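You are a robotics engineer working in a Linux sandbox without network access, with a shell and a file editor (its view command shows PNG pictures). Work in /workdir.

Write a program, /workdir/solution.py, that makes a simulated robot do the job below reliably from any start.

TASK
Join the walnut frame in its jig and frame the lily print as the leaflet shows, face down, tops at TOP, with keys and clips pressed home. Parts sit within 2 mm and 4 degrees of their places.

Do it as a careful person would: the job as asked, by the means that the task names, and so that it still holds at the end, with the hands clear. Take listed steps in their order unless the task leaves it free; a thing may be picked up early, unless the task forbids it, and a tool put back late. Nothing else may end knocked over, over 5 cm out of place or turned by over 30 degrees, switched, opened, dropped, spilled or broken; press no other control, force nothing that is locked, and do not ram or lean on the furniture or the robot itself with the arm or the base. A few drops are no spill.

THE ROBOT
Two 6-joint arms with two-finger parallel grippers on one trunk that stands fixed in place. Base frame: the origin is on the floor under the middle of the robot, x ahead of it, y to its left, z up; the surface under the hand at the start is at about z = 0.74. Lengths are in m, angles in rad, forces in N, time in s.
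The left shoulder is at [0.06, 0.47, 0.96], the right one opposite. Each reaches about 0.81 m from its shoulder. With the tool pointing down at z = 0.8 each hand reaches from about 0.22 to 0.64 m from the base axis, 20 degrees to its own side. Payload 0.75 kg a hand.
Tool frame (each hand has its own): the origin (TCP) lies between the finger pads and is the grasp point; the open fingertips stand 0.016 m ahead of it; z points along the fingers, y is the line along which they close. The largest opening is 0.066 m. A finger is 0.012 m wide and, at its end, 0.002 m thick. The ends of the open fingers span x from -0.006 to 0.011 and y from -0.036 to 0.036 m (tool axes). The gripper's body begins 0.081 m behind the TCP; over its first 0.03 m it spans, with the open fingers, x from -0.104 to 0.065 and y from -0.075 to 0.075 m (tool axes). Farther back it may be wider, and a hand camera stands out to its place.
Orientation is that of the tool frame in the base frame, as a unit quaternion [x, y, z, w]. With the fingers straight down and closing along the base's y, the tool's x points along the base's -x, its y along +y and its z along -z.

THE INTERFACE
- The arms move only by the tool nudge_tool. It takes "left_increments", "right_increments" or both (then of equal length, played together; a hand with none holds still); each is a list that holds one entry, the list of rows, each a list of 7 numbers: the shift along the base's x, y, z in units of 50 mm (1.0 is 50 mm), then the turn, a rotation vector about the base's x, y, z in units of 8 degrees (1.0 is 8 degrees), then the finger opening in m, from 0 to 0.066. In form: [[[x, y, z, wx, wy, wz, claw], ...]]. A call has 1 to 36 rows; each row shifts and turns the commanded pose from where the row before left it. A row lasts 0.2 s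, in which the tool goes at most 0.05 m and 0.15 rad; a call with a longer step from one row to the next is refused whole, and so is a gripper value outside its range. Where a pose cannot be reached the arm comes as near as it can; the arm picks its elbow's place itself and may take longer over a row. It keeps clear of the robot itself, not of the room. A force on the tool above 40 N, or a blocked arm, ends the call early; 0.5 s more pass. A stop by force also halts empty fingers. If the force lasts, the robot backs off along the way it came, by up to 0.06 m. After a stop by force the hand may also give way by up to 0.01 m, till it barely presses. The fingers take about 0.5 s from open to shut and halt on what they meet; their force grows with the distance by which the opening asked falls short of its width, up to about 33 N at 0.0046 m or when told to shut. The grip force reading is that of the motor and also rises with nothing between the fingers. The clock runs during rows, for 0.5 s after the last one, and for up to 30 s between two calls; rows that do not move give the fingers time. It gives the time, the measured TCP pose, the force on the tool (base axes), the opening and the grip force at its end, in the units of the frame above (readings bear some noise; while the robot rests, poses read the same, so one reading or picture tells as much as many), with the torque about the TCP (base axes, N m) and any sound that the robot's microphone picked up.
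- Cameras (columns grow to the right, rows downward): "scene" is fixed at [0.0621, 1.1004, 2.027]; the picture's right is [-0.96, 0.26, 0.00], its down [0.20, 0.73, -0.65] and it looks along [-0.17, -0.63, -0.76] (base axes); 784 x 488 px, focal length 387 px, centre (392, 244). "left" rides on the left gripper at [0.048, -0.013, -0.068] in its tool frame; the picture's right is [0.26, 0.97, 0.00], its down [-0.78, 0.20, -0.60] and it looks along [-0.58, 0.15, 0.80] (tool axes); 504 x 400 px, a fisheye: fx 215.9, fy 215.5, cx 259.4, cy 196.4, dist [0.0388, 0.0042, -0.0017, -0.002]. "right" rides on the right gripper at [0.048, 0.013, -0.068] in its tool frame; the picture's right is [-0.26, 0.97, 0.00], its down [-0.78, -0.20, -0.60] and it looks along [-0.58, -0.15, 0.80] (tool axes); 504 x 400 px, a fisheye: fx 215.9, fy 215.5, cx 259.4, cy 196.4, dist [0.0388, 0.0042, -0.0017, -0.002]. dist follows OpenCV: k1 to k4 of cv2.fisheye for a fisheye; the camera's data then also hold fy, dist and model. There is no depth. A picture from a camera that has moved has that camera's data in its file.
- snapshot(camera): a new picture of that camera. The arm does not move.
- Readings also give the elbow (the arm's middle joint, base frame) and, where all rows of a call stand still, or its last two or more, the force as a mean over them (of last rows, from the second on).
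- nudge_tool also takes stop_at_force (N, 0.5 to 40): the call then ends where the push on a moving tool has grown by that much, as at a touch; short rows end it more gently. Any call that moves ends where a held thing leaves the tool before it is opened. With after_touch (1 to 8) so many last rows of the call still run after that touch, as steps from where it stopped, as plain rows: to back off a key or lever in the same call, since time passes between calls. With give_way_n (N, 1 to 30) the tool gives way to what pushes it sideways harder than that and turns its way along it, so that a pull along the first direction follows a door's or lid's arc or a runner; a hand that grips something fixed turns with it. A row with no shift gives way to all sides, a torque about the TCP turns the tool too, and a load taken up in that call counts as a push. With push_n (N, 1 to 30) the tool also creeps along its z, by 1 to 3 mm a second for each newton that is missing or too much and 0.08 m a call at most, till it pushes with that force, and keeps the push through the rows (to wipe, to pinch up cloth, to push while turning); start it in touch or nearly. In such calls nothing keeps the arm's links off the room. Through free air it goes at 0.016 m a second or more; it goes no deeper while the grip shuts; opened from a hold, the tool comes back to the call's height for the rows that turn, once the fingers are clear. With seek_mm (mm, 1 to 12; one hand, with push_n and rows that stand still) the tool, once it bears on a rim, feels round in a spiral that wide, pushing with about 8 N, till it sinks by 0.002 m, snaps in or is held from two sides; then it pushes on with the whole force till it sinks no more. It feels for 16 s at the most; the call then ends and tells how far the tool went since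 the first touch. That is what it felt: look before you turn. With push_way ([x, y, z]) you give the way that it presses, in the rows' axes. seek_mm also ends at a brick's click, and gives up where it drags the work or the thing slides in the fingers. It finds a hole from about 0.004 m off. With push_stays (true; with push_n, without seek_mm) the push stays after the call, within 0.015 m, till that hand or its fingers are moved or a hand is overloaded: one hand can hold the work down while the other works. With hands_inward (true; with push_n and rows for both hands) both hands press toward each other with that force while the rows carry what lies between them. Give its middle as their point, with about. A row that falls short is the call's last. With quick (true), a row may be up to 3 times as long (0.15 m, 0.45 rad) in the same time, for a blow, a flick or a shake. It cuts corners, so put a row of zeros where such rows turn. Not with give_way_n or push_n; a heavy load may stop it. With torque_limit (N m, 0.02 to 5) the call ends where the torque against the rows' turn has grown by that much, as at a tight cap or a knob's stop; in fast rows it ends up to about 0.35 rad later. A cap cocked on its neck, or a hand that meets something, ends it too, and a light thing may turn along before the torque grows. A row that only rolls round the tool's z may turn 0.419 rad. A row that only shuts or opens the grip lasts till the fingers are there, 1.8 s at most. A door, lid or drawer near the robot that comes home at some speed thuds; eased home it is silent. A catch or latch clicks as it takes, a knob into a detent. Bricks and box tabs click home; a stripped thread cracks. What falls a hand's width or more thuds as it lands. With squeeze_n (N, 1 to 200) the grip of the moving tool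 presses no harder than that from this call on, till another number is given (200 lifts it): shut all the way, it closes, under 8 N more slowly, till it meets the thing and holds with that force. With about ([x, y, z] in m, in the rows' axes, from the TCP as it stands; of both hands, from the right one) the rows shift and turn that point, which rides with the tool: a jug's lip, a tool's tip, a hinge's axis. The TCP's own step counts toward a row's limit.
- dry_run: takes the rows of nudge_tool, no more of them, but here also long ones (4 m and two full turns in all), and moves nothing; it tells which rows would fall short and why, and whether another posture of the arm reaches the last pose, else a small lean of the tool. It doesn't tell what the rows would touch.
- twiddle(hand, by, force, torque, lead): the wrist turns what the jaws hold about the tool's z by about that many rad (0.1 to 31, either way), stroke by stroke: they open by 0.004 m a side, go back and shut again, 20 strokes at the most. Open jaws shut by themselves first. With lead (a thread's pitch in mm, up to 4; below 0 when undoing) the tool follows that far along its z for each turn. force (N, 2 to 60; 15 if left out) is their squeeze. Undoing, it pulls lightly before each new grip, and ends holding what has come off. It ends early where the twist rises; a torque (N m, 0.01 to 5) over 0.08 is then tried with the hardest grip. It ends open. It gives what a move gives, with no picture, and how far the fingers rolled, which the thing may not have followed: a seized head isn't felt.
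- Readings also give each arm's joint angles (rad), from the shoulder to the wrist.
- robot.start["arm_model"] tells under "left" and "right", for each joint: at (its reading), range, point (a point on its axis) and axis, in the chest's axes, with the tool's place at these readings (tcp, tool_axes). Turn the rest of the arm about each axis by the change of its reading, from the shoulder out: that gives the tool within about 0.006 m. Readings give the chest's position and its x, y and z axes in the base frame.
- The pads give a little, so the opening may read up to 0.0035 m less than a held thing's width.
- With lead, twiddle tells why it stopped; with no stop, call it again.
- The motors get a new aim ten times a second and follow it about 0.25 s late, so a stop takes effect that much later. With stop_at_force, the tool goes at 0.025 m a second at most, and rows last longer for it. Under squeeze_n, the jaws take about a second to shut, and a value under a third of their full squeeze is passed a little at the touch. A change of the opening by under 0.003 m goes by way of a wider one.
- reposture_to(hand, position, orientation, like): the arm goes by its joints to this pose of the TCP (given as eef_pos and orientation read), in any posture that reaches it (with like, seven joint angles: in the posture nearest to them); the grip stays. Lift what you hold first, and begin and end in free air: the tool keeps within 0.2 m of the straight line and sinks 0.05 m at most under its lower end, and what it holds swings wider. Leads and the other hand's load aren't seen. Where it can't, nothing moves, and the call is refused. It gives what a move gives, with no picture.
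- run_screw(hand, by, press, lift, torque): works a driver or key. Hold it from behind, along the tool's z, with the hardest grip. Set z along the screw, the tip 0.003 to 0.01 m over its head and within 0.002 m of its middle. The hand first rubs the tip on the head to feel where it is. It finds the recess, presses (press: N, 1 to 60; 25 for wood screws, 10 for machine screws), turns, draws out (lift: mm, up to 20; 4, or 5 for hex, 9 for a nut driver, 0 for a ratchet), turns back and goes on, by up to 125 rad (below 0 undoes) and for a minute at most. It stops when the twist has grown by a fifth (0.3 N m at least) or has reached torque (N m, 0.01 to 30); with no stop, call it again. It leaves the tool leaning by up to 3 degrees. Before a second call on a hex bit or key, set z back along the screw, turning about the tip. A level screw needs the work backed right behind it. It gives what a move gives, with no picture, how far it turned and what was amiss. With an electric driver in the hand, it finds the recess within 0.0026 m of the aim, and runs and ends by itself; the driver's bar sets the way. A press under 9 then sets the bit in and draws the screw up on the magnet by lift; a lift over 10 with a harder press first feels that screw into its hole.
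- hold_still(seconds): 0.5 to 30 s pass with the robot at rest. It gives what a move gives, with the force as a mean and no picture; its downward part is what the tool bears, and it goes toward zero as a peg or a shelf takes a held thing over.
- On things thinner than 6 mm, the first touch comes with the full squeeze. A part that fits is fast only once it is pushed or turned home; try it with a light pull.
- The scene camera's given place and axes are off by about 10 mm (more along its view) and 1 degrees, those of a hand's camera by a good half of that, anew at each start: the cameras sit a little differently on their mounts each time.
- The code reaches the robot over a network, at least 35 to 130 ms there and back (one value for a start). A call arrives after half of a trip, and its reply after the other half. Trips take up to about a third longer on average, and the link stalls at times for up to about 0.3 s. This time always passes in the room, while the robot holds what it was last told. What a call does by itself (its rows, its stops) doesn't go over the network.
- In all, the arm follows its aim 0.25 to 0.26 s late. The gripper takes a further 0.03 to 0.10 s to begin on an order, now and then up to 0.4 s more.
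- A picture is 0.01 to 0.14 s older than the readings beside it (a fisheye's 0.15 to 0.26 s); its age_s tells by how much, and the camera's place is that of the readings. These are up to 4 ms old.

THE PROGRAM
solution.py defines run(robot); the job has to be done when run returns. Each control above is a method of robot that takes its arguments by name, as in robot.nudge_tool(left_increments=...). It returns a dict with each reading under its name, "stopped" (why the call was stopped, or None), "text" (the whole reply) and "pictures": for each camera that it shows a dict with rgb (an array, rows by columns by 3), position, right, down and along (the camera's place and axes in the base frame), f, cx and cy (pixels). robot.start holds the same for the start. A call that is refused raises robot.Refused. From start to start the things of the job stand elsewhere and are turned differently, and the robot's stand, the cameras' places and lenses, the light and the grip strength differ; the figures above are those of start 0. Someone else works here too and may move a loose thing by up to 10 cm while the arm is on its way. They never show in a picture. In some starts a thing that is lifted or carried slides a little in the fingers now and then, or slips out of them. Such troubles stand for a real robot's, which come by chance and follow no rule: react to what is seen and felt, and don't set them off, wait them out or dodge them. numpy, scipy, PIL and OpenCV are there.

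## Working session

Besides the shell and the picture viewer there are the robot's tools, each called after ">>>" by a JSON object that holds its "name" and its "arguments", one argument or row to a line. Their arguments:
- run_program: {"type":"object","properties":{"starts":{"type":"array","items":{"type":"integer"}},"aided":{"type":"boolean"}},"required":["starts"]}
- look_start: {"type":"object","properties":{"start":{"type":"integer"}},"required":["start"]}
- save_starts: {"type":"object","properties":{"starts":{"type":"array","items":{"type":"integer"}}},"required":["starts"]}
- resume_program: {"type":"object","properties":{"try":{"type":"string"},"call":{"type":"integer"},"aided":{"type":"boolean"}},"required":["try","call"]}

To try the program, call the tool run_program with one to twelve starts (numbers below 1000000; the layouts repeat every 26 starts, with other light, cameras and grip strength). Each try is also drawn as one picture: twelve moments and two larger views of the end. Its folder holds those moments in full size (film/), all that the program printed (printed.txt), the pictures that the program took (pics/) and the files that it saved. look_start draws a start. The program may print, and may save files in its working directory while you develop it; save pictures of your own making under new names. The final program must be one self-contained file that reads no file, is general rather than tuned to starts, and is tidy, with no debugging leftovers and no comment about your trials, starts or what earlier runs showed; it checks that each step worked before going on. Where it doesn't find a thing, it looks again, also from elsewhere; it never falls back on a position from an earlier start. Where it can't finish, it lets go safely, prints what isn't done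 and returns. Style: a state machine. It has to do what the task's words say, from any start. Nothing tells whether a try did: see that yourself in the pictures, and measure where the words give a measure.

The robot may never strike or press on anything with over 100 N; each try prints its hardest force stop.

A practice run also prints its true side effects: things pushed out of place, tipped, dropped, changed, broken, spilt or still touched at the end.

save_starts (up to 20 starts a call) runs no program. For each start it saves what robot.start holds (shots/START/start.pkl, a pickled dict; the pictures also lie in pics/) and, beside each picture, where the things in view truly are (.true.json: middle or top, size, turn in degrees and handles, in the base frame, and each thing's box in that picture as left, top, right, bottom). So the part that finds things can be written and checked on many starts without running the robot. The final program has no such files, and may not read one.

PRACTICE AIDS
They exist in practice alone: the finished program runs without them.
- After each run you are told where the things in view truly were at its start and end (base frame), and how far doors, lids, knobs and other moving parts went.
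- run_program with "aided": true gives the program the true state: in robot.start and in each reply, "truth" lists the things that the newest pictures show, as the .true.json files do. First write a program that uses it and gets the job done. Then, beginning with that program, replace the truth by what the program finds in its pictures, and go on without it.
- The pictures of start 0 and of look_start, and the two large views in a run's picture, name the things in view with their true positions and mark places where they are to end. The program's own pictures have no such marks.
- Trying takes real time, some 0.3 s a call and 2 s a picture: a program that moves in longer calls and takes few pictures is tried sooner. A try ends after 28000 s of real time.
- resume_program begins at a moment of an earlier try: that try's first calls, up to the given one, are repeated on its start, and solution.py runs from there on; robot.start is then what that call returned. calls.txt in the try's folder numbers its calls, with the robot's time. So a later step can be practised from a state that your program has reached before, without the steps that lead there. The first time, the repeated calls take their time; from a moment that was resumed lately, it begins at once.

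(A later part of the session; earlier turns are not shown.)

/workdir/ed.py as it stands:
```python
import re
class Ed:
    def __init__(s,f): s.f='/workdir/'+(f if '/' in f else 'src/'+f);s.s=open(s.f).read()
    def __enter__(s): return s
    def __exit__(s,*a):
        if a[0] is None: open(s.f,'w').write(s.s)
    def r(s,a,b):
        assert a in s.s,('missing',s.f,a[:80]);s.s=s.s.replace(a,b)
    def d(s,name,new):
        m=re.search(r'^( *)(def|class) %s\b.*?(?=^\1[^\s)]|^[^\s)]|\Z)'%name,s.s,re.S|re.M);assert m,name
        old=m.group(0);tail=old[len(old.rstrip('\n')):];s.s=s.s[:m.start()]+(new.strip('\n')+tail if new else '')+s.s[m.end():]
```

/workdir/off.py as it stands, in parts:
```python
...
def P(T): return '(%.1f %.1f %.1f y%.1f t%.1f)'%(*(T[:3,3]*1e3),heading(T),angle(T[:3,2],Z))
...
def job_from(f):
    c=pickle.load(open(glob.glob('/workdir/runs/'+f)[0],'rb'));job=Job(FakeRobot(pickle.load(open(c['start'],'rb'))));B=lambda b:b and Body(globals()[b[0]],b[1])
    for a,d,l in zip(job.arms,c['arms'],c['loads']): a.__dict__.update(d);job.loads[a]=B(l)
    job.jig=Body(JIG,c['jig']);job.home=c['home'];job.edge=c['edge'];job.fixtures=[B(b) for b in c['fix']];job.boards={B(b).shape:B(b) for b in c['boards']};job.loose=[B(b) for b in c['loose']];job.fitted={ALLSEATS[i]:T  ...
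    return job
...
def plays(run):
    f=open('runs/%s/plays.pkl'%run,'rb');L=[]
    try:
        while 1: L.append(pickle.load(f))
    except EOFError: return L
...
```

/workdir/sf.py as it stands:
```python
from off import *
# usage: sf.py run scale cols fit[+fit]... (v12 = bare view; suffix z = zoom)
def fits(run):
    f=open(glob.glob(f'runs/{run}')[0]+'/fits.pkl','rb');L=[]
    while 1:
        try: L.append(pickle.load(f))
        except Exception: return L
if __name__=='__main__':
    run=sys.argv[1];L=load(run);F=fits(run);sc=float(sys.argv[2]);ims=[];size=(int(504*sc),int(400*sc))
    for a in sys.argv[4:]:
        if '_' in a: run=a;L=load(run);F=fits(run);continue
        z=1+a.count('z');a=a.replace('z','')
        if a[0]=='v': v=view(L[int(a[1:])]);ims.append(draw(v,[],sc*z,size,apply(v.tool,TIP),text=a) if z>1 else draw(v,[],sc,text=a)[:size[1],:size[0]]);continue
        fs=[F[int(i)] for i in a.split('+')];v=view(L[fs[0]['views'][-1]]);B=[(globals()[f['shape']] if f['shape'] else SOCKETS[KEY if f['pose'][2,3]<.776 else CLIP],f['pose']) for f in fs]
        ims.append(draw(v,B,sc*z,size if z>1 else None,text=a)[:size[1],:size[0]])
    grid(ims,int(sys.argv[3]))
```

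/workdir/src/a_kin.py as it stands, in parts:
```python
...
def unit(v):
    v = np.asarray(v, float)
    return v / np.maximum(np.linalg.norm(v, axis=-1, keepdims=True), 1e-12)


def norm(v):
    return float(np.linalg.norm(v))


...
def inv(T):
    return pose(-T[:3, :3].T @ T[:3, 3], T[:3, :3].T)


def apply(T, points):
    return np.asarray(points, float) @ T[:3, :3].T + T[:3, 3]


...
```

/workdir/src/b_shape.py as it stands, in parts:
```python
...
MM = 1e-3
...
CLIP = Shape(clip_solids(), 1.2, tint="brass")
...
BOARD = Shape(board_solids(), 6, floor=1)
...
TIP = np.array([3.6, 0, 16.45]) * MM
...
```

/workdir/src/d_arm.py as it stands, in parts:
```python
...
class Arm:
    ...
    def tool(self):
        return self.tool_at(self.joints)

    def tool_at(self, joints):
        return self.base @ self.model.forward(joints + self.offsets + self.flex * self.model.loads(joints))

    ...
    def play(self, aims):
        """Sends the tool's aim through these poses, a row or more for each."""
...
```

```bash
cd /workdir; python3 - <<'E'
from off import *
job=job_from('036_start31/ck_8.pkl');a=job.right;J=job.jig.pose
for p in plays('036_start31'):
    if 590<p['c']<650 or 1115<p['c']<1135:
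        a=job.right if p['hand']=='right' else job.left
        print(p['c'],p['hand'][0],p['who'][0],(apply(inv(J)@a.tool_at(p['q']),TIP)*1e3).round(1),p['F'])
E
ls runs/036_start31/film
```

```text
591 l follow [ -4.9   9.1 158.1] [0.4, -1.3, -1.0]
592 l follow [ -5.9   8.4 150.8] [6.8, -13.1, 2.7]
593 l follow [ -3.6   4.  150.7] [-8.1, 13.9, -1.5]
594 l set_opening [ -4.    4.  150.8] [4.3, -9.1, 1.2]
595 l follow [-52.4  -8.3  54. ] [2.0, -4.0, -1.6]
596 l follow [-67.4  -8.6  54.8] [0.7, -0.2, -1.4]
597 l follow [-68.2  -7.6  94.4] [8.1, -13.4, -1.8]
598 l follow [-176.8  499.2  254.1] [-2.4, -0.8, -0.2]
600 r follow [-55.7  53.7  63.4] [-0.9, -2.6, 0.1]
601 r follow [-56.1  53.6  48.4] [-3.7, -3.7, -1.9]
602 r push [-55.7  53.6  43.3] [1.5, 0.2, 4.0]
603 r push [-54.9  55.1  42.6] [-7.6, -10.7, 6.6]
604 r follow [ 55.2 -54.   48.3] [9.5, 7.2, -1.0]
605 r push [ 54.  -56.7  41.9] [0.1, 1.1, 4.4]
606 r push [ 55.4 -55.6  35. ] [-10.7, -8.9, 4.8]
607 r push [ 56.4 -54.7  34.9] [-0.1, 0.2, 10.9]
608 r follow [55.9 54.9 49.2] [8.9, 9.9, -2.7]
609 r push [53.4 53.7 42.7] [1.2, 0.0, 5.6]
610 r push [55.6 55.9 42.7] [-10.6, -10.2, 6.7]
611 r follow [-57.5 -55.7  47.8] [5.6, 5.8, -0.5]
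612 r push [-56.4 -55.5  42. ] [-7.2, -7.6, 2.4]
613 r push [-56.6 -56.3  35.7] [1.4, 1.2, 4.3]
614 r push [-54.6 -54.1  35.1] [-8.4, -9.3, 10.3]
615 r follow [  1.9 -33.5  49.5] [6.1, 5.6, -1.5]
616 r push [  1.3 -36.6  44.7] [0.1, 1.0, 3.7]
617 r push [ -1.3 -35.6  38.2] [-1.8, -3.2, 4.2]
618 r push [  0.2 -34.6  36. ] [-0.9, 0.2, 8.1]
619 r push [  0.4 -34.6  35.7] [-9.2, -7.8, 13.0]
620 r drag [  0.2 -34.8  35.9] [8.3, 11.3, 9.9]
621 r drag [ -0.6 -38.9  36.1] [7.3, 11.2, 10.4]
622 r follow [ -0.1 -38.6  66.6] [8.8, 7.2, -0.7]
623 r follow [-57.3  53.9  50.4] [-1.7, -1.8, -1.1]
624 r push [-55.   56.1  48. ] [-2.6, -2.6, 3.3]
625 r push [-56.3  55.3  42.5] [-7.9, -9.8, 3.5]
626 r push [-55.7  55.8  42.3] [-7.3, -9.7, 10.8]
627 r follow [ 54.6 -54.   50.4] [6.9, 5.8, -0.6]
628 r push [ 54.4 -54.7  44.1] [-3.3, -2.7, 2.2]
629 r push [ 55.1 -56.6  38. ] [-9.3, -8.0, 4.3]
630 r push [ 56.3 -55.7  35. ] [3.2, 2.1, 9.3]
631 r push [ 56.8 -55.2  34.8] [3.0, 1.3, 15.2]
632 r follow [54.3 56.2 50.4] [9.2, 8.8, -1.4]
633 r push [52.8 53.1 42.7] [-2.3, -2.8, 3.6]
634 r push [55.1 56.  42.7] [-10.5, -10.6, 7.4]
635 r follow [-56.  -56.8  52.6] [-5.5, -6.1, -0.7]
636 r push [-55.5 -55.9  48.7] [-3.5, -3.7, 3.6]
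637 r push [-56.7 -56.8  42.7] [-5.3, -4.5, 3.0]
638 r push [-56.5 -56.3  37.3] [-5.7, -5.4, 3.8]
639 r push [-55.9 -55.9  34.8] [-5.4, -5.4, 9.0]
640 r push [-55.6 -55.5  34.5] [-3.1, -3.2, 19.3]
641 r follow [  0.2 -34.1  51.1] [3.5, 4.2, 0.3]
642 r push [ -1.7 -36.3  43.3] [-4.2, -3.5, 1.6]
643 r push [ -0.6 -34.9  38. ] [-8.0, -7.6, 3.0]
644 r push [  0.3 -34.4  36.2] [1.0, 0.5, 10.9]
645 r push [  0.3 -34.3  36.4] [-6.8, -7.3, 11.0]
646 r drag [  0.3 -34.3  36.3] [7.6, 8.9, 10.2]
647 r drag [ -0.9 -36.7  36.6] [10.8, 12.4, 7.6]
648 r follow [ -0.2 -36.6  66.3] [7.5, 7.3, -1.2]
649 r follow [-54.6  54.8  50.7] [5.0, 6.1, 0.0]
1116 r follow [ -2.7 -33.5  49.9] [2.4, 3.4, -2.1]
1117 r push [ -4.6 -35.4  44. ] [0.9, 0.9, 3.5]
1118 r push [ -2.8 -34.8  39.6] [-7.4, -6.9, 2.8]
1119 r push [ -1.7 -33.9  36.5] [-3.3, -2.9, 4.5]
1120 r push [ -1.2 -33.7  36.4] [-5.4, -4.0, 10.1]
1121 r drag [ -1.1 -33.5  36.4] [8.3, 10.4, 8.1]
1122 r drag [ -2.3 -38.6  36.4] [7.3, 10.9, 8.5]
1123 r follow [ -2.6 -39.7  66.8] [8.1, 8.2, -1.2]
1124 r follow [-57.2  55.8  50.5] [-1.5, -2.1, -1.4]
1125 r push [-57.5  54.1  45.1] [0.2, 0.7, 3.7]
1126 r push [-54.8  56.2  41.1] [-5.1, -8.0, 2.2]
1127 r push [-57.3  53.1  34.5] [1.6, 1.9, 6.9]
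1128 r push [-55.5  55.9  34.6] [-7.5, -9.5, 7.4]
1129 r follow [ 53.4 -52.9  50.3] [9.0, 7.6, -0.8]
1130 r push [ 52.1 -55.6  44.2] [1.4, 1.4, 3.7]
1131 r push [ 53.6 -55.4  38.9] [-8.9, -6.7, 3.6]
1132 r push [ 54.  -54.9  34.3] [-11.5, -6.7, 2.2]
1133 r push [ 54.6 -54.   33.8] [-10.7, -8.3, 8.2]
1134 r follow [ 55.1 -53.4  65.8] [3.6, 2.4, -0.8]
00_0s.png
01_64s.png
02_122s.png
03_218s.png
04_342s.png
05_524s.png
06_769s.png
07_947s.png
08_1165s.png
09_1512s.png
10_1862s.png
11_2269s.png
```

```bash
cd /workdir; PYTHONPATH=. python3 - <<'E'
from ed import *
with Ed('d_arm.py') as e:
    e.r('''        for share in [*np.arange(1, count + 1) / count, 1]:
            step = start + share * by - self.tool[:3, 3]
            self.play(''','''        for number in range(1, count + 5):
            step = start + min(number / count, 1) * by - self.tool[:3, 3]
            if number > count and step @ unit(by) < 2 * MM + 0.02 * norm(by):
                break
            self.play(''')
E
for r in 036_start51 036_start59 035_start33 036_start58 036_start43; do echo $r; awk '/CHECKPOINT 11/{f=1} f' runs/$r/log.txt | grep -E "PLAN|SETBACK|touch" | grep -v "no way to take" | cut -c1-130; done; python3 - <<'E'
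from off import *
for r,n in (('036_start51',(1,3,4,7,10,13)),('036_start59',(1,)),('035_start33',(1,)),('036_start58',(1,))):
  for k in n:
    try: job=job_from(f'{r}/ck_n{k}.pkl')
    except Exception: continue
    B=job.boards[BOARD].pose
    print(r,k,P(B),[(P(inv(B)@b.pose),(apply(inv(B),b.middle)*1e3).round()) for b in job.loose if b.shape is CLIP][-1])
E
```

```text
036_start51
1092 c588 v124 PLAN CLIP (418.5 321.1 759.4 y0.7 t0.3) left cost 0.65 w 7/23 lean 0>0 seat 12 0.5s
1148 c619 v132 PLAN CLIP (455.7 430.8 747.3 y41.7 t17.0) left cost 0.54 w 7/23 lean 5>12 seat 11 0.4s
1213 c652 v140 PLAN CLIP (435.6 187.1 755.9 y-93.3 t45.2) left cost 3.02 w 7/23 lean 9>19 seat (415.9 -10.6 787.1 y-76.2 t17.0) 6.
1260 c672 v145 PLAN CLIP (418.6 -12.0 786.4 y-75.8 t16.6) right cost 0.72 w 7/23 lean 17>0 seat 14 0.3s
1335 c712 v153 NOPLAN CLIP (459.8 285.2 756.5 y-49.4 t98.0)
1348 c720 v156 NOPLAN CLIP (459.9 285.5 756.0 y-49.9 t98.8)
1373 c734 v162 NOPLAN CLIP (459.7 285.0 756.8 y-49.6 t98.9)
1384 c741 v162   touch 1.11
1407 c753 v165 NOPLAN CLIP (462.9 290.6 755.8 y-51.0 t98.5)
1423 c761 v168 NOPLAN CLIP (461.0 291.3 756.3 y-51.0 t98.9)
1450 c775 v174 NOPLAN CLIP (460.9 291.2 757.2 y-51.2 t98.3)
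1462 c782 v174   touch 0.69
1484 c794 v177 NOPLAN CLIP (464.2 295.1 756.4 y-47.1 t98.3)
1502 c802 v180 NOPLAN CLIP (463.2 295.2 756.6 y-47.3 t98.8)
1531 c816 v186 NOPLAN CLIP (464.7 294.7 756.1 y-46.6 t96.8)
1545 c823 v186   touch 1.8
1565 c835 v189 NOPLAN CLIP (459.6 307.3 755.9 y-37.2 t98.4)
1584 c843 v192 NOPLAN CLIP (459.4 306.4 756.6 y-36.8 t96.0)
1613 c857 v198 NOPLAN CLIP (461.2 306.3 756.0 y-37.0 t97.9)
1627 c864 v198   touch 2.36
1646 c876 v201 NOPLAN CLIP (489.0 301.1 755.7 y-41.0 t97.9)
036_start59
1112 c625 v132 PLAN CLIP (429.9 225.8 759.0 y1.3 t2.3) left cost 1.95 w 7/17 lean 6>6 seat 12 0.5s
1180 c659 v140 PLAN CLIP (430.6 176.1 758.9 y0.9 t2.2) left cost 2.38 w 13/29 lean 20>18 seat 11 0.4s
1241 c693 v148 NOPLAN CLIP (475.0 318.0 757.0 y-56.6 t98.5)
1260 c701 v151 PLAN CLIP (434.0 417.9 747.6 y-173.4 t16.4) left cost 3.69 w 7/23 lean 20>19 seat (452.7 -21.0 787.0 y-76.8 t17.0) 
1305 c721 v156 PLAN CLIP (453.5 -22.2 786.1 y-75.8 t18.4) right cost 0.85 w 7/23 lean 18>0 seat 14 0.3s
1378 c762 v164 NOPLAN CLIP (475.4 317.5 756.9 y-56.0 t98.1)
1402 c776 v170 NOPLAN CLIP (475.2 318.1 756.1 y-56.8 t99.3)
1414 c782 v170   touch 2.0
1434 c794 v173 PLAN CLIP (476.2 322.7 757.0 y-61.1 t99.2) left cost 13.72 w 13/17 lean 41>60 seat (462.4 -32.2 787.1 y178.3 t17.0)
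1491 c821 v178 PLAN CLIP (466.0 -22.8 785.4 y-161.3 t98.5) right cost 10.57 w 31/41 lean 10>8 seat (443.0 -101.9 786.0 y13.3 t100.
1536 c840 v183 PLAN CLIP (443.2 -101.7 784.4 y13.1 t98.5) right cost 7.56 w 13/19 lean 49>50 seat 13 4.2s
1563 c851 v185 SETBACK a part is not in the fingers as it should be ['track_load', '_tl2', 'hover']
1567 c855 v186 SETBACK a part is not in the fingers as it should be ['track_load', '_tl2', 'hover']
1591 c869 v190 PLAN CLIP (451.5 -74.2 787.4 y103.6 t17.1) right cost 3.62 w 13/29 lean 32>24 seat 13 0.4s
035_start33
1211 c666 v137 PLAN CLIP (429.7 220.7 758.9 y0.6 t0.4) left cost 1.48 w 7/23 lean 6>6 seat 12 0.6s
1283 c702 v145 PLAN CLIP (430.5 170.8 759.0 y1.8 t1.3) left cost 2.25 w 13/29 lean 13>12 seat 11 0.4s
1341 c733 v153 NOPLAN CLIP (476.4 311.4 755.8 y-60.1 t97.8)
1361 c741 v156 PLAN CLIP (435.2 418.7 747.7 y-173.7 t16.4) left cost 3.56 w 7/23 lean 20>19 seat (447.4 -17.3 787.0 y-76.5 t17.0) 
1408 c762 v161 PLAN CLIP (446.9 -19.2 785.8 y-75.8 t18.8) right cost 0.95 w 7/23 lean 19>0 seat 14 0.3s
1475 c797 v169 NOPLAN CLIP (474.9 312.3 757.5 y-59.6 t98.5)
1497 c811 v175 PLAN CLIP (475.5 312.7 756.2 y-60.9 t97.7) left cost 19.65 w 31/35 lean 37>35 seat (421.4 -60.8 786.0 y178.5 t100.0
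1513 c818 v176 SETBACK the fingers have met something on their way to a part ['grip', 'fetch', 'pick']
1529 c826 v179 NOPLAN CLIP (477.2 311.7 757.2 y-59.6 t98.3)
1540 c832 v179   touch 2.03
1563 c844 v182 PLAN CLIP (471.1 288.6 756.4 y-7.6 t100.3) left cost 11.89 w 2/8 lean 13>14 seat (451.1 -20.2 786.0 y-91.5 t100.0) 
1600 c862 v184 SETBACK a part is not in the fingers as it should be ['track_load', '_tl2', 'hover']
1628 c876 v187 PLAN CLIP (450.0 -22.0 786.0 y-92.5 t99.4) right cost 7.8 w 13/23 lean 49>50 seat 13 6.2s
1655 c886 v189 SETBACK a part is not in the fingers as it should be ['track_load', '_tl2', 'hover']
1659 c890 v190 SETBACK a part is not in the fingers as it should be ['track_load', '_tl2', 'hover']
1685 c904 v194 PLAN CLIP (448.9 -71.7 785.8 y105.2 t16.7) right cost 3.4 w 13/29 lean 31>24 seat 13 0.4s
1744 c940 v197 SETBACK a part has slid too far in the fingers ['hover', 'plug', 'place']
1769 c954 v201 PLAN CLIP (440.2 -51.2 785.7 y-109.3 t99.1) right cost 7.93 w 13/19 lean 45>54 seat 13 6.2s
036_start58
1801 c933 v198 NOPLAN CLIP (476.0 348.0 754.9 y-30.7 t98.0)
1816 c941 v201 PLAN CLIP (487.1 260.0 756.7 y-169.4 t1.6) left cost 1.28 w 7/13 lean 7>6 seat 11 0.5s
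1874 c975 v209 PLAN CLIP (471.3 181.3 746.9 y31.1 t16.6) left cost 3.59 w 7/17 lean 20>19 seat (430.9 -0.2 787.1 y-106.7 t17.0) 6.
1934 c1002 v214 PLAN CLIP (432.6 -0.4 789.3 y-105.8 t14.2) right cost 0.69 w 7/23 lean 14>0 seat 14 0.5s
2009 c1048 v219   touch 6.96
2011 c1049 v219 SETBACK a part is not home ['secure', 'secure', 'w']
2024 c1057 v222 PLAN CLIP (460.5 -99.4 786.7 y86.6 t5.0) right cost 0.36 w 7/23 lean 1>6 seat 14 0.3s
2075 c1091 v227 SETBACK a part is not home ['secure', 'secure', 'w']
2088 c1099 v230 PLAN CLIP (450.8 -104.3 785.4 y86.3 t94.5) right cost 10.51 w 13/17 lean 47>52 seat (426.7 -0.9 787.1 y-91.7 t17.0
2115 c1111 v231 SETBACK the fingers did not close on a part as expected ['close_on', 'grip', 'fetch']
2133 c1120 v234 NOPLAN CLIP (475.8 348.1 754.7 y-30.7 t98.5)
2163 c1135 v240 PLAN CLIP (467.8 -99.7 786.9 y141.4 t97.9) right cost 11.28 w 13/17 lean 49>52 seat (426.7 -0.9 787.1 y-91.7 t17.0
036_start43
1331 c707 v158 PLAN CLIP (412.3 256.6 756.5 y-78.3 t100.0) left cost 7.49 w 13/23 lean 42>58 seat 11 2.0s
1421 c757 v166 PLAN CLIP (439.5 331.8 759.0 y2.1 t3.7) left cost 2.1 w 7/17 lean 8>6 seat 12 0.5s
1506 c804 v174 PLAN CLIP (519.8 109.4 747.0 y81.7 t17.8) left cost 4.7 w 7/23 lean 24>23 seat (462.7 -30.0 787.0 y149.9 t17.0) 4.4
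1561 c825 v179 PLAN CLIP (463.1 -30.7 787.4 y149.1 t17.7) right cost 1.71 w 13/29 lean 20>12 seat 14 0.4s
1617 c857 v187 PLAN CLIP (488.4 296.4 756.9 y-119.7 t95.6) left cost 108.15 w 2/8 lean 21>22 seat (451.5 -34.3 786.0 y74.9 t100.0)
1665 c878 v192 PLAN CLIP (452.0 -33.7 785.6 y75.5 t98.9) right cost 12.46 w 13/19 lean 41>60 seat (451.7 -51.9 787.1 y-90.1 t17.0)
1716 c898 v197 PLAN CLIP (464.9 -52.2 785.6 y-99.6 t98.2) right cost 106.4 w 31/47 lean 1>1 seat (451.4 -104.3 786.0 y74.9 t100.0)
1759 c918 v202 PLAN CLIP (451.9 -102.7 785.1 y74.5 t99.7) right cost 12.37 w 13/19 lean 42>60 seat (414.4 -52.1 787.1 y-75.1 t17.0
1809 c937 v207 PLAN CLIP (415.1 -53.1 786.8 y-75.3 t16.5) right cost 2.62 w 7/23 lean 40>24 seat 13 0.3s
036_start51 1 (493.4 296.3 739.8 y0.2 t0.2) ('(-33.7 -10.8 16.8 y-49.6 t98.2)', array([-27., -16.,  16.]))
036_start51 3 (493.4 296.2 740.0 y0.2 t0.2) ('(-33.8 -11.0 16.9 y-49.8 t99.1)', array([-27., -16.,  16.]))
036_start51 4 (493.7 296.5 740.0 y0.1 t0.2) ('(-30.8 -5.8 15.9 y-51.1 t98.7)', array([-24., -11.,  15.]))
036_start51 7 (493.5 296.5 740.0 y0.2 t0.1) ('(-29.3 -1.2 16.5 y-47.4 t98.4)', array([-22.,  -6.,  16.]))
036_start51 10 (493.5 296.6 739.8 y0.2 t0.2) ('(-33.8 10.9 16.1 y-37.5 t98.6)', array([-26.,   7.,  15.]))
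036_start51 13 (493.4 296.4 740.0 y0.1 t0.1) ('(-4.4 4.8 15.7 y-41.1 t98.0)', array([ 3.,  1., 15.]))
036_start59 1 (503.7 253.1 740.3 y1.5 t0.3) ('(-27.0 65.7 16.7 y-58.1 t98.2)', array([-21.,  60.,  16.]))
035_start33 1 (503.8 247.4 740.9 y1.9 t0.0) ('(-25.3 64.8 14.9 y-62.0 t97.8)', array([-19.,  58.,  14.]))
036_start58 1 (512.0 306.5 738.8 y0.7 t0.1) ('(-35.6 42.0 16.0 y-31.4 t98.0)', array([-27.,  39.,  16.]))
```

```bash
cd /workdir; awk '$1>=1434 && $1<=1600' runs/036_start59/log.txt | cut -c1-140;  for d in runs/03[3-6]_start*; do awk -v d=$d '/PLAN/{if(p)print substr(d,6),p,r; p=""; r=""} /PLAN CLIP/ && !/NOPLAN/{t=$10; gsub(/[t)]/,"",t); if(t+0>60) p=$1" "$10" "$11" "$15" "$17" "$19" "$23} /grip /{r=r" g"$5} /track_load CLIP/{r=r" tl"$7} /feel/{r=r" feel"$5} /SETBACK/{r=r" SB("$7" "$8" "$9")"} /CHECKPOINT 1[2-5]/{r=r" OK"} /^ *[0-9]+ c[0-9]+ v[0-9]+     \(/{r=r" ->"$8} END{if(p)print substr(d,6),p,r}' $d/log.txt; done
```

```text
1434 c794 v173   f171 small CLIP 0.68 436 [-5.3 -10.4 1.3|-87.7 53.4 -43.0]
1434 c794 v173     (476.2 322.7 757.0 y-61.1 t99.2) 0.81
1434 c794 v173   f172 track_board BOARD 0.68 907 [-0.5 -0.3 0.3|-0.1 0.3 -0.2]
1434 c794 v173 PLAN CLIP (476.2 322.7 757.0 y-61.1 t99.2) left cost 13.72 w 13/17 lean 41>60 seat (462.4 -32.2 787.1 y178.3 t17.0) 3.4s
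1445 c797 v174   f173 <lambda> CLIP 0.52 142 [-1.2 1.3 1.2|-0.3 0.1 0.6]
1445 c797 v174   f174 <lambda> CLIP 0.52 142 [-1.2 1.3 1.2|-0.3 0.1 0.6]
1450 c800 v174   grip 12.9
1460 c804 v175   f175 track_load CLIP 0.83 0 [-0.0 -0.1 0.1|0.6 -0.0 0.2]
1472 c812 v175   settle 7 [ 1.1 -0.5  2. ]
1491 c821 v178   f176 small CLIP 0.65 437 [11.2 9.8 -3.2|21.3 -126.3 -109.1]
1491 c821 v178     (466.0 -22.8 785.4 y-161.3 t98.5) 0.6
1491 c821 v178 PLAN CLIP (466.0 -22.8 785.4 y-161.3 t98.5) right cost 10.57 w 31/41 lean 10>8 seat (443.0 -101.9 786.0 y13.3 t100.0) 5.4s
1503 c824 v179   f177 <lambda> CLIP 0.71 156 [-0.8 -0.0 -0.1|-0.4 -0.1 0.2]
1508 c827 v179   grip 29.9
1517 c831 v180   f178 track_load CLIP 0.83 0 [0.0 0.2 -0.1|-0.8 -0.1 -0.3]
1536 c840 v183   f179 small CLIP 0.63 446 [-7.0 0.7 -0.9|97.8 12.5 8.2]
1536 c840 v183     (443.2 -101.7 784.4 y13.1 t98.5) 0.5
1536 c840 v183 PLAN CLIP (443.2 -101.7 784.4 y13.1 t98.5) right cost 7.56 w 13/19 lean 49>50 seat 13 4.2s
1548 c843 v184   f180 <lambda> CLIP 0.72 151 [-2.2 0.6 0.0|-0.1 0.3 -0.3]
1554 c847 v184   grip 12.6
1563 c851 v185 SETBACK a part is not in the fingers as it should be ['track_load', '_tl2', 'hover']
1563 c851 v185   f181 track_load CLIP 0.18 0 [0.0 0.0 0.0|0.0 0.0 0.0]
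1567 c855 v186 SETBACK a part is not in the fingers as it should be ['track_load', '_tl2', 'hover']
1567 c855 v186   f182 track_load CLIP 0.19 0 [0.0 0.0 0.0|0.0 0.0 0.0]
1575 c860 v187   f183 track_load CLIP 0.65 0 [1.4 -1.1 -3.5|0.8 -3.6 1.1]
1591 c869 v190   f184 small CLIP 0.59 433 [-0.2 -7.1 0.4|-17.5 8.9 103.2]
1591 c869 v190     (451.5 -74.2 787.4 y103.6 t17.1) 0.73
1591 c869 v190 PLAN CLIP (451.5 -74.2 787.4 y103.6 t17.1) right cost 3.62 w 13/29 lean 32>24 seat 13 0.4s
1599 c872 v191   f185 <lambda> CLIP 0.57 127 [-0.3 -0.5 -0.2|-0.4 0.2 1.2]
033_start10 1186 t98.7) left 2/8 11>14 (414.2 t100.0)  g1.5 SB(is not in) tl0.0 ->t98.5)
033_start10 1239 t98.5) left 13/29 48>52 (394.6 t17.0)  ->t101.1)
033_start10 1258 t101.1) left 13/17 47>56 (427.4 t17.0)  g12.8 tl0.9 ->t16.2)
033_start10 1426 t97.9) left 13/19 40>60 (416.8 t17.0)  ->t102.2)
033_start10 1445 t102.2) left 13/23 52>52 (420.4 t17.0)  g12.8 tl0.75 ->t99.1)
033_start10 1493 t99.1) left 13/19 49>52 (392.7 t17.0)  ->t99.6)
033_start10 1514 t99.6) left 13/19 50>52 (392.7 t17.0)  g12.8 tl0.86 ->t98.2)
033_start10 1578 t98.2) left 13/17 49>52 (420.4 t17.0)  ->t101.2)
033_start10 1596 t101.2) left 13/23 43>60 (416.8 t17.0)  g12.9 tl0.87 ->t16.5)
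033_start14 1221 t125.1) left 31/41 1>26 (459.1 t100.0)  g29.9 tl0.85 ->t99.2)
033_start14 1269 t99.2) right 13/17 45>56 (450.3 t17.0)  g13.1 tl0.79 ->t17.0)
033_start14 1472 t97.7) left 2/8 14>14 (460.4 t100.0)  g1.5 tl0.74 ->t98.6)
033_start14 1529 t98.6) left 13/19 49>52 (451.8 t17.0)  ->t103.3)
033_start14 1548 t103.3) left 13/17 53>52 (451.8 t17.0)  g12.7 tl0.79 ->t97.4)
033_start14 1599 t97.4) right 13/19 43>56 (451.1 t17.0)  g13.2 tl0.82 ->t104.9)
033_start14 1644 t104.9) right 13/29 47>60 (459.1 t17.0)  g12.9 tl0.84 SB(has slid too) tl0.87 feelTrue ->t1.9) OK
033_start15 1357 t99.3) left 13/19 49>52 (417.8 t17.0)  g12.9 tl0.81 ->t97.5)
033_start15 1405 t97.5) right 31/35 3>1 (407.9 t100.0)  g29.8 tl0.77 ->t101.4)
033_start15 1445 t101.4) right 13/19 44>60 (424.6 t17.0)  g12.9 tl0.84 SB(has slid too) tl0.93 feelFalse tl0.83 feelTrue ->t2.7) OK SB(is not where) SB(is not where)
033_start17 1250 t66.9) left 2/6 26>14 (444.2 t100.0)  g1.2 tl0.78 ->t98.6)
033_start17 1306 t98.6) right 13/19 49>52 (444.1 t17.0)  g12.7 tl0.66 ->t99.2)
033_start17 1351 t99.2) right 13/19 45>56 (450.1 t17.0)  g12.8 tl0.72 ->t17.9)
033_start17 1477 t97.5) left 2/6 8>10 (449.5 t100.0)  g1.2 tl0.76 ->t98.9)
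033_start17 1525 t98.9) left 13/19 41>60 (402.9 t17.0)  ->t100.9)
033_start17 1542 t100.9) left 13/29 43>60 (402.9 t17.0)  g12.7 tl0.86 ->t33.7)
033_start19 1274 t97.6) left 31/35 19>17 (415.0 t100.0)  g29.6 tl0.88 ->t97.2)
033_start19 1345 t97.2) right 13/19 39>60 (430.9 t17.0)  g13.0 tl0.8 ->t17.8)
033_start22 1234 t98.3) left 2/6 11>14 (438.3 t100.0)  g1.5 SB(is not in) tl0.16 ->t101.2)
033_start22 1281 t101.2) right 13/17 47>56 (446.3 t17.0)  g12.8 tl0.78 ->t17.8)
033_start22 1410 t64.3) left 13/29 11>56 (406.8 t17.0)  g13.1 tl0.84 ->t57.8)
033_start25 1345 t98.0) left 2/6 11>14 (405.3 t100.0)  SB(arm was stopped) ->t98.9)
033_start25 1373 t98.9) left 2/6 11>14 (405.3 t100.0)  SB(arm was stopped) ->t98.9)
033_start25 1556 t98.7) left 2/6 12>14 (405.3 t100.0)  g0.3 SB(did not close) ->t98.3)
033_start25 1597 t98.3) left 31/37 2>1 (415.5 t100.0)  g29.6 tl0.9 ->t99.2)
033_start25 1644 t99.2) left 13/17 49>52 (383.4 t17.0)  ->t98.3)
033_start25 1665 t98.3) left 13/19 48>52 (383.4 t17.0)  g12.8 tl0.86 SB(has slid too) tl0.76 ->t17.5)
033_start4 1087 t96.4) left 31/37 12>8 (410.5 t100.0)  g29.8 tl0.83 ->t98.7)
033_start4 1140 t98.7) right 13/19 45>56 (428.3 t17.0)  g12.6 tl0.84 ->t16.5)
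033_start5 1412 t98.9) left 2/8 14>14 (458.2 t100.0)  g1.3 tl0.47 ->t99.9)
033_start5 1464 t99.9) right 13/19 42>60 (455.4 t17.0)  g12.8 tl0.85 ->t17.9)
033_start7 1632 t99.3) right 13/19 41>60 (449.2 t17.0)  g13.3 tl0.65 ->t98.8)
033_start7 1679 t98.8) right 13/23 57>45 (447.1 t17.0)  g13.1 tl0.73 ->t99.8)
033_start7 1722 t99.8) right 13/19 42>60 (441.6 t17.0)  g12.7 tl0.78 SB(has slid too) tl0.78 ->t100.2)
033_start7 1772 t100.2) right 2/6 10>14 (443.3 t100.0)  g1.4 SB(is not in) tl0.0 ->t99.5)
033_start7 1818 t99.5) right 13/19 42>60 (404.3 t17.0)  g13.0 tl0.71 SB(has slid too) tl0.74 ->t99.7)
033_start7 1873 t99.7) right 13/19 42>60 (441.6 t17.0)  g12.9 tl0.66 ->t98.5)
033_start7 1923 t98.5) right 31/37 2>1 (440.5 t100.0)  g30.2 tl0.76
033_start8 1142 t97.9) left 13/19 44>56 (427.8 t17.0)  g12.9 tl0.71 ->t97.9)
033_start8 1189 t97.9) left 13/29 48>52 (407.9 t17.0)  ->t101.0)
033_start8 1209 t101.0) left 13/19 47>56 (441.0 t17.0)  g12.7 tl0.9 ->t16.3)
033_start8 1422 t64.7) left 13/29 15>52 (407.1 t17.0)  g13.0 tl0.75 ->t12.4)
035_start28 1387 t99.5) left 2/6 13>14 (458.0 t100.0)  g1.2 SB(is not in) tl0.34 ->t100.1)
035_start28 1437 t100.1) right 13/19 46>54 13   g12.9 tl0.88 feelTrue ->t1.3) OK
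035_start33 1497 t97.7) left 31/35 37>35 (421.4 t100.0)  SB(have met something) ->t98.3)
035_start33 1563 t100.3) left 2/8 13>14 (451.1 t100.0)  g1.7 SB(is not in) tl0.07 ->t99.4)
035_start33 1628 t99.4) right 13/23 49>50 13   g13.1 SB(is not in) tl0.19 SB(is not in) tl0.19 tl0.62 ->t16.7)
035_start33 1769 t99.1) right 13/19 45>54 13   g12.5 tl0.85 feelTrue ->t0.7) OK
035_start37 1495 t99.5) left 2/6 16>14 (420.7 t100.0)  g1.2 SB(is not in) tl0.16 ->t99.8)
035_start37 1536 t99.8) right 13/19 42>60 (415.8 t17.0)  g13.0 tl0.8 ->t18.3)
035_start44 1232 t98.8) left 13/23 49>52 (405.4 t17.0)  g13.2 tl0.79 ->t17.0)
035_start44 1367 t95.6) left 2/12 10>14 (414.8 t100.0)  SB(have met something) ->t96.3)
035_start44 1394 t96.3) left 2/12 10>14 (414.8 t100.0)  SB(have met something) ->t97.4)
035_start44 1422 t97.4) left 2/12 12>14 (414.8 t100.0)  g1.4 SB(is not in) tl0.22 ->t100.0)
035_start44 1472 t100.0) right 13/19 50>50 13   g13.0 tl0.27 SB(has slid too) tl0.62 ->t96.8)
035_start44 1531 t96.8) right 13/19 47>50 13   g13.2 tl0.4 feelTrue ->t2.3) OK
035_start45 1280 t100.0) left 31/37 26>26 (438.0 t100.0)  g30.2 tl0.88 ->t101.8)
035_start45 1326 t101.8) right 13/19 44>58 14   g13.2 tl0.69 feelTrue ->t1.8) OK ->t2.4)
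035_start47 1095 t99.7) left 13/19 46>54 13   g12.7 tl0.96 feelTrue ->t3.3) OK ->t17.4)
035_start49 1335 t98.1) left 2/6 23>22 (460.3 t100.0)  g1.1 tl0.85 ->t100.0)
035_start49 1384 t100.0) right 13/19 42>60 (418.2 t17.0)  g12.7 tl0.85 ->t11.0)
035_start50 1148 t179.2) left 31/47 26>53 (440.5 t100.0)  g29.8 tl0.84 ->t98.9)
035_start50 1200 t98.9) right 13/17 49>50 14   g13.0 tl0.76 feelTrue ->t0.9) OK ->t1.8)
036_start27 1577 t100.4) left 13/17 42>60 (467.1 t17.0)  g13.0 tl0.68 ->t98.6)
036_start27 1632 t98.6) right 31/35 10>8 (447.0 t100.0)  g30.2 tl0.66 ->t101.3)
036_start27 1680 t101.3) right 13/17 47>54 13   g12.7 tl0.81 feelTrue ->t1.9) OK
036_start29 1012 t99.8) left 31/37 17>17 (410.1 t100.0)  g29.8 tl0.91 ->t97.8)
036_start29 1062 t97.8) right 13/23 44>54 14   g12.8 tl0.78 feelFalse tl0.73 feelTrue ->t1.5) SB(is not home) ->t2.8)
036_start31 2078 t99.2) left 2/8 15>14 (458.1 t100.0)  g1.3 tl0.44 ->t100.1)
036_start31 2129 t100.1) right 13/19 42>58 11   g12.9 tl0.68 feelTrue ->t0.2) OK ->t2.3)
036_start39 1217 t98.6) left 13/19 45>56 (387.3 t17.0)  g12.7 tl0.62 ->t16.8)
036_start39 1323 t96.8) left 2/8 13>14 (427.4 t100.0)  g1.2 tl0.79 ->t99.7)
036_start39 1371 t99.7) right 13/19 46>56 (424.6 t17.0)  g12.7 tl0.68 ->t17.3)
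036_start40 1214 t100.2) left 13/17 42>60 (424.6 t17.0)  g13.0 tl0.71 ->t10.5)
036_start40 1397 t98.5) left 31/41 19>17 (449.0 t100.0)  g29.8 tl0.86 ->t98.5)
036_start40 1446 t98.5) right 13/19 49>50 13   g13.3 SB(is not in) tl0.19 SB(is not in) tl0.21 tl0.76 ->t16.3)
036_start40 1550 t97.6) right 13/23 40>60 (455.9 t17.0)  g12.9 tl0.89 ->t100.3)
036_start40 1596 t100.3) right 13/17 50>50 13   g13.0 SB(is not in) tl0.21 SB(is not in) tl0.2 tl0.79 ->t17.2)
036_start43 1331 t100.0) left 13/23 42>58 11   g12.8 tl0.8 feelTrue ->t2.7) OK ->t3.7)
036_start43 1617 t95.6) left 2/8 21>22 (451.5 t100.0)  g1.6 tl0.86 ->t98.9)
036_start43 1665 t98.9) right 13/19 41>60 (451.7 t17.0)  g13.2 tl0.66 ->t98.2)
036_start43 1716 t98.2) right 31/47 1>1 (451.4 t100.0)  g30.0 tl0.79 ->t99.7)
036_start43 1759 t99.7) right 13/19 42>60 (414.4 t17.0)  g13.2 tl0.74 ->t16.5)
036_start58 2088 t94.5) right 13/17 47>52 (426.7 t17.0)  g0.1 SB(did not close) ->t98.5)
036_start58 2163 t97.9) right 13/17 49>52 (426.7 t17.0)  g12.7 tl0.78
036_start59 1434 t99.2) left 13/17 41>60 (462.4 t17.0)  g12.9 tl0.83 ->t98.5)
036_start59 1491 t98.5) right 31/41 10>8 (443.0 t100.0)  g29.9 tl0.83 ->t98.5)
036_start59 1536 t98.5) right 13/19 49>50 13   g12.6 SB(is not in) tl0.18 SB(is not in) tl0.19 tl0.65 ->t17.1)
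```

```bash
cd /workdir; grep -E "track_load CLIP 0\.[0-4]" runs/036_start40/log.txt runs/035_start33/log.txt runs/035_start44/log.txt | cut -c1-90; python3 sf.py 036_start59 0.8 4 181zzz 183zzz v185 v187; sed -n '/^class View/,/^TINTS/p' src/c_vision.py
```

```text
runs/036_start40/log.txt:1471 c815 v164   f165 track_load CLIP 0.19 0 [0.0 0.0 0.0|0.0 0.0
runs/036_start40/log.txt:1475 c819 v165   f166 track_load CLIP 0.21 0 [0.0 0.0 0.0|0.0 0.0
runs/036_start40/log.txt:1626 c891 v182   f179 track_load CLIP 0.21 0 [0.0 0.0 0.0|0.0 0.0
runs/036_start40/log.txt:1630 c895 v183   f180 track_load CLIP 0.2 0 [0.0 0.0 0.0|0.0 0.0 
runs/035_start33/log.txt:1600 c862 v184   f172 track_load CLIP 0.07 0 [0.0 0.0 0.0|0.0 0.0
runs/035_start33/log.txt:1655 c886 v189   f175 track_load CLIP 0.19 0 [0.0 0.0 0.0|0.0 0.0
runs/035_start33/log.txt:1659 c890 v190   f176 track_load CLIP 0.19 0 [0.0 0.0 0.0|0.0 0.0
runs/035_start44/log.txt:1447 c783 v162   f168 track_load CLIP 0.22 0 [0.0 0.0 0.0|0.0 0.0
runs/035_start44/log.txt:1502 c804 v167   f171 track_load CLIP 0.27 0 [-0.0 -1.1 -1.4|-16.
runs/035_start44/log.txt:1560 c830 v173   f177 track_load CLIP 0.4 0 [0.3 -0.4 -0.2|6.9 -0
class View:
    """One picture of a hand camera, with the arm's posture at that moment."""

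    def __init__(self, rgb, arm):
        self.rgb, self.arm, self.lens = rgb, arm, arm.lens
        self.joints, self.width = arm.joints, arm.width
        self.image = blur(255 * (rgb / np.float32(255)) ** 0.75, 0.7)
        self.logs = np.log(blur(rgb, 0.7) + 4)
        self.locate()

    def locate(self):
        """Takes the camera's pose, and what the fingers cover, from the arm's calibration."""
        self.tool, self.tints = self.arm.tool_at(self.joints), {}
        self.camera = self.tool @ self.arm.mount
        self.fingers = [(FINGERS[side], self.tool @ pose(Y * side * self.width / 2)) for side in (1, -1)]
        self.clear = self.lens.field * ~grown(self.cover(self.fingers), 2)

    def pixels(self, points):
        return self.lens.project(apply(inv(self.camera), points))

    def rays(self, pixels):
        return self.lens.rays(pixels) @ self.camera[:3, :3].T

    def on_level(self, pixels, height):
        rays = self.rays(pixels)
        return self.camera[:3, 3] + rays * (height - self.camera[2, 3]) / np.minimum(rays[..., 2:], -1e-3)

    def sees(self, points, hiders=()):
        seen = sample(self.lens.field, self.pixels(points)) > 0.99
        for other, at in [*self.fingers, *hiders]:
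            seen[seen] = ~other.hides(apply(inv(at), self.camera[:3, 3]), apply(inv(at), points[seen]), 0.8 * MM)
        return seen

    def cover(self, bodies):
        """The pixels that the (shape, pose) pairs cover."""
        mask = np.zeros(self.rgb.shape[:2], np.uint8)
        for shape, T in bodies:
            for wire in shape.wires:
                outline = cv2.convexHull(np.round(self.pixels(apply(T, wire)) * 16).astype(np.int32))
                cv2.fillConvexPoly(mask, outline, 1, shift=4)
        return mask > 0

    def colour(self, shape, T):
        shown = self.cover([(shape, T)]) & (self.clear > 0)
        return np.median(self.logs[shown], axis=0) if shown.any() else self.arm.cast

    def set_cast(self, cast):
        self.arm.cast, self.tints = np.float32(cast), {}

    def tint(self, name):
        """How much each pixel looks like the named material, from 0 to 1."""
        if name not in self.tints:
            logs = self.logs - self.arm.cast
            self.tints[name] = TINTS[name](logs[..., 0] - logs[..., 1], logs[..., 1] - logs[..., 2], logs[..., 0])
        return self.tints[name]

    def allow_glare(self, name, point):
        """Counts the white glare around a point as the named material."""
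        sight = point - self.camera[:3, 3]
        near = self.rays(self.lens.grid) @ unit(sight) > np.cos(0.02 / norm(sight))
        self.tints[name] = np.maximum(self.tint(name), self.tint("glare") * near)

    def overlap(self, shape, T):
        """How well a small part's silhouette agrees with the patch of its tint, from 0 to 1."""
        cover = self.cover([(shape, T)])
        drawn, seen = cover * self.clear, self.tint(shape.tint) * grown(cover, 12) * self.clear
        return float(np.minimum(drawn, seen).sum() / (np.maximum(drawn, seen).sum() + 10))

    def compare(self, earlier):
        """Gives the tint "new" to what was not in an earlier picture from the same place."""
        change = blur(self.logs - earlier.logs, 0.7)
        change -= np.median(change[self.clear > 0], axis=0)
        light = change.mean(axis=2)
        new = ramp(np.linalg.norm(change - light[..., None], axis=2) + 0.3 * np.maximum(light, -0.3 * light), 0.06, 0.16)
        self.tints["new"] = cv2.morphologyEx(new, cv2.MORPH_OPEN, np.ones((5, 5), np.uint8))

    def edge_points(self, shape, T, hiders=()):
        """The shape's edge points in view: indices, pixels, outward normals and outline flags."""
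        index, outline = shape.edges_seen(apply(inv(T), self.camera[:3, 3]), T[2, 2] > 0.5)
        points = apply(T, shape.points[index])
        seen = self.sees(points, hiders)
        index, outline, points = index[seen], outline[seen], points[seen]
        pixels = self.pixels(points)
        normals = unit(self.pixels(points + 1e-4 * shape.tangents[index] @ T[:3, :3].T) - pixels)[:, ::-1] * (1, -1)
        outward = self.pixels(points + 1e-4 * shape.faces[index].sum(axis=1) @ T[:3, :3].T) - pixels
        return index, pixels, normals * np.where((outward * normals).sum(axis=1) < 0, -1, 1)[:, None], outline

    def slopes(self, points, normals):
        """Pixels gained along each normal per metre of the point's shift along x, y and z."""
        pixels = self.pixels(points)
        return np.stack([((self.pixels(points + 1e-5 * axis) - pixels) * normals).sum(axis=1) / 1e-5
                         for axis in (X, Y, Z)], axis=1)


def ramp(values, none, full):
    return np.clip((values - none) / (full - none), 0, 1).astype(np.float32)


# From log(R / G), log(G / B) and log(R), each taken relative to the jig's pale wood.
TINTS = {
```

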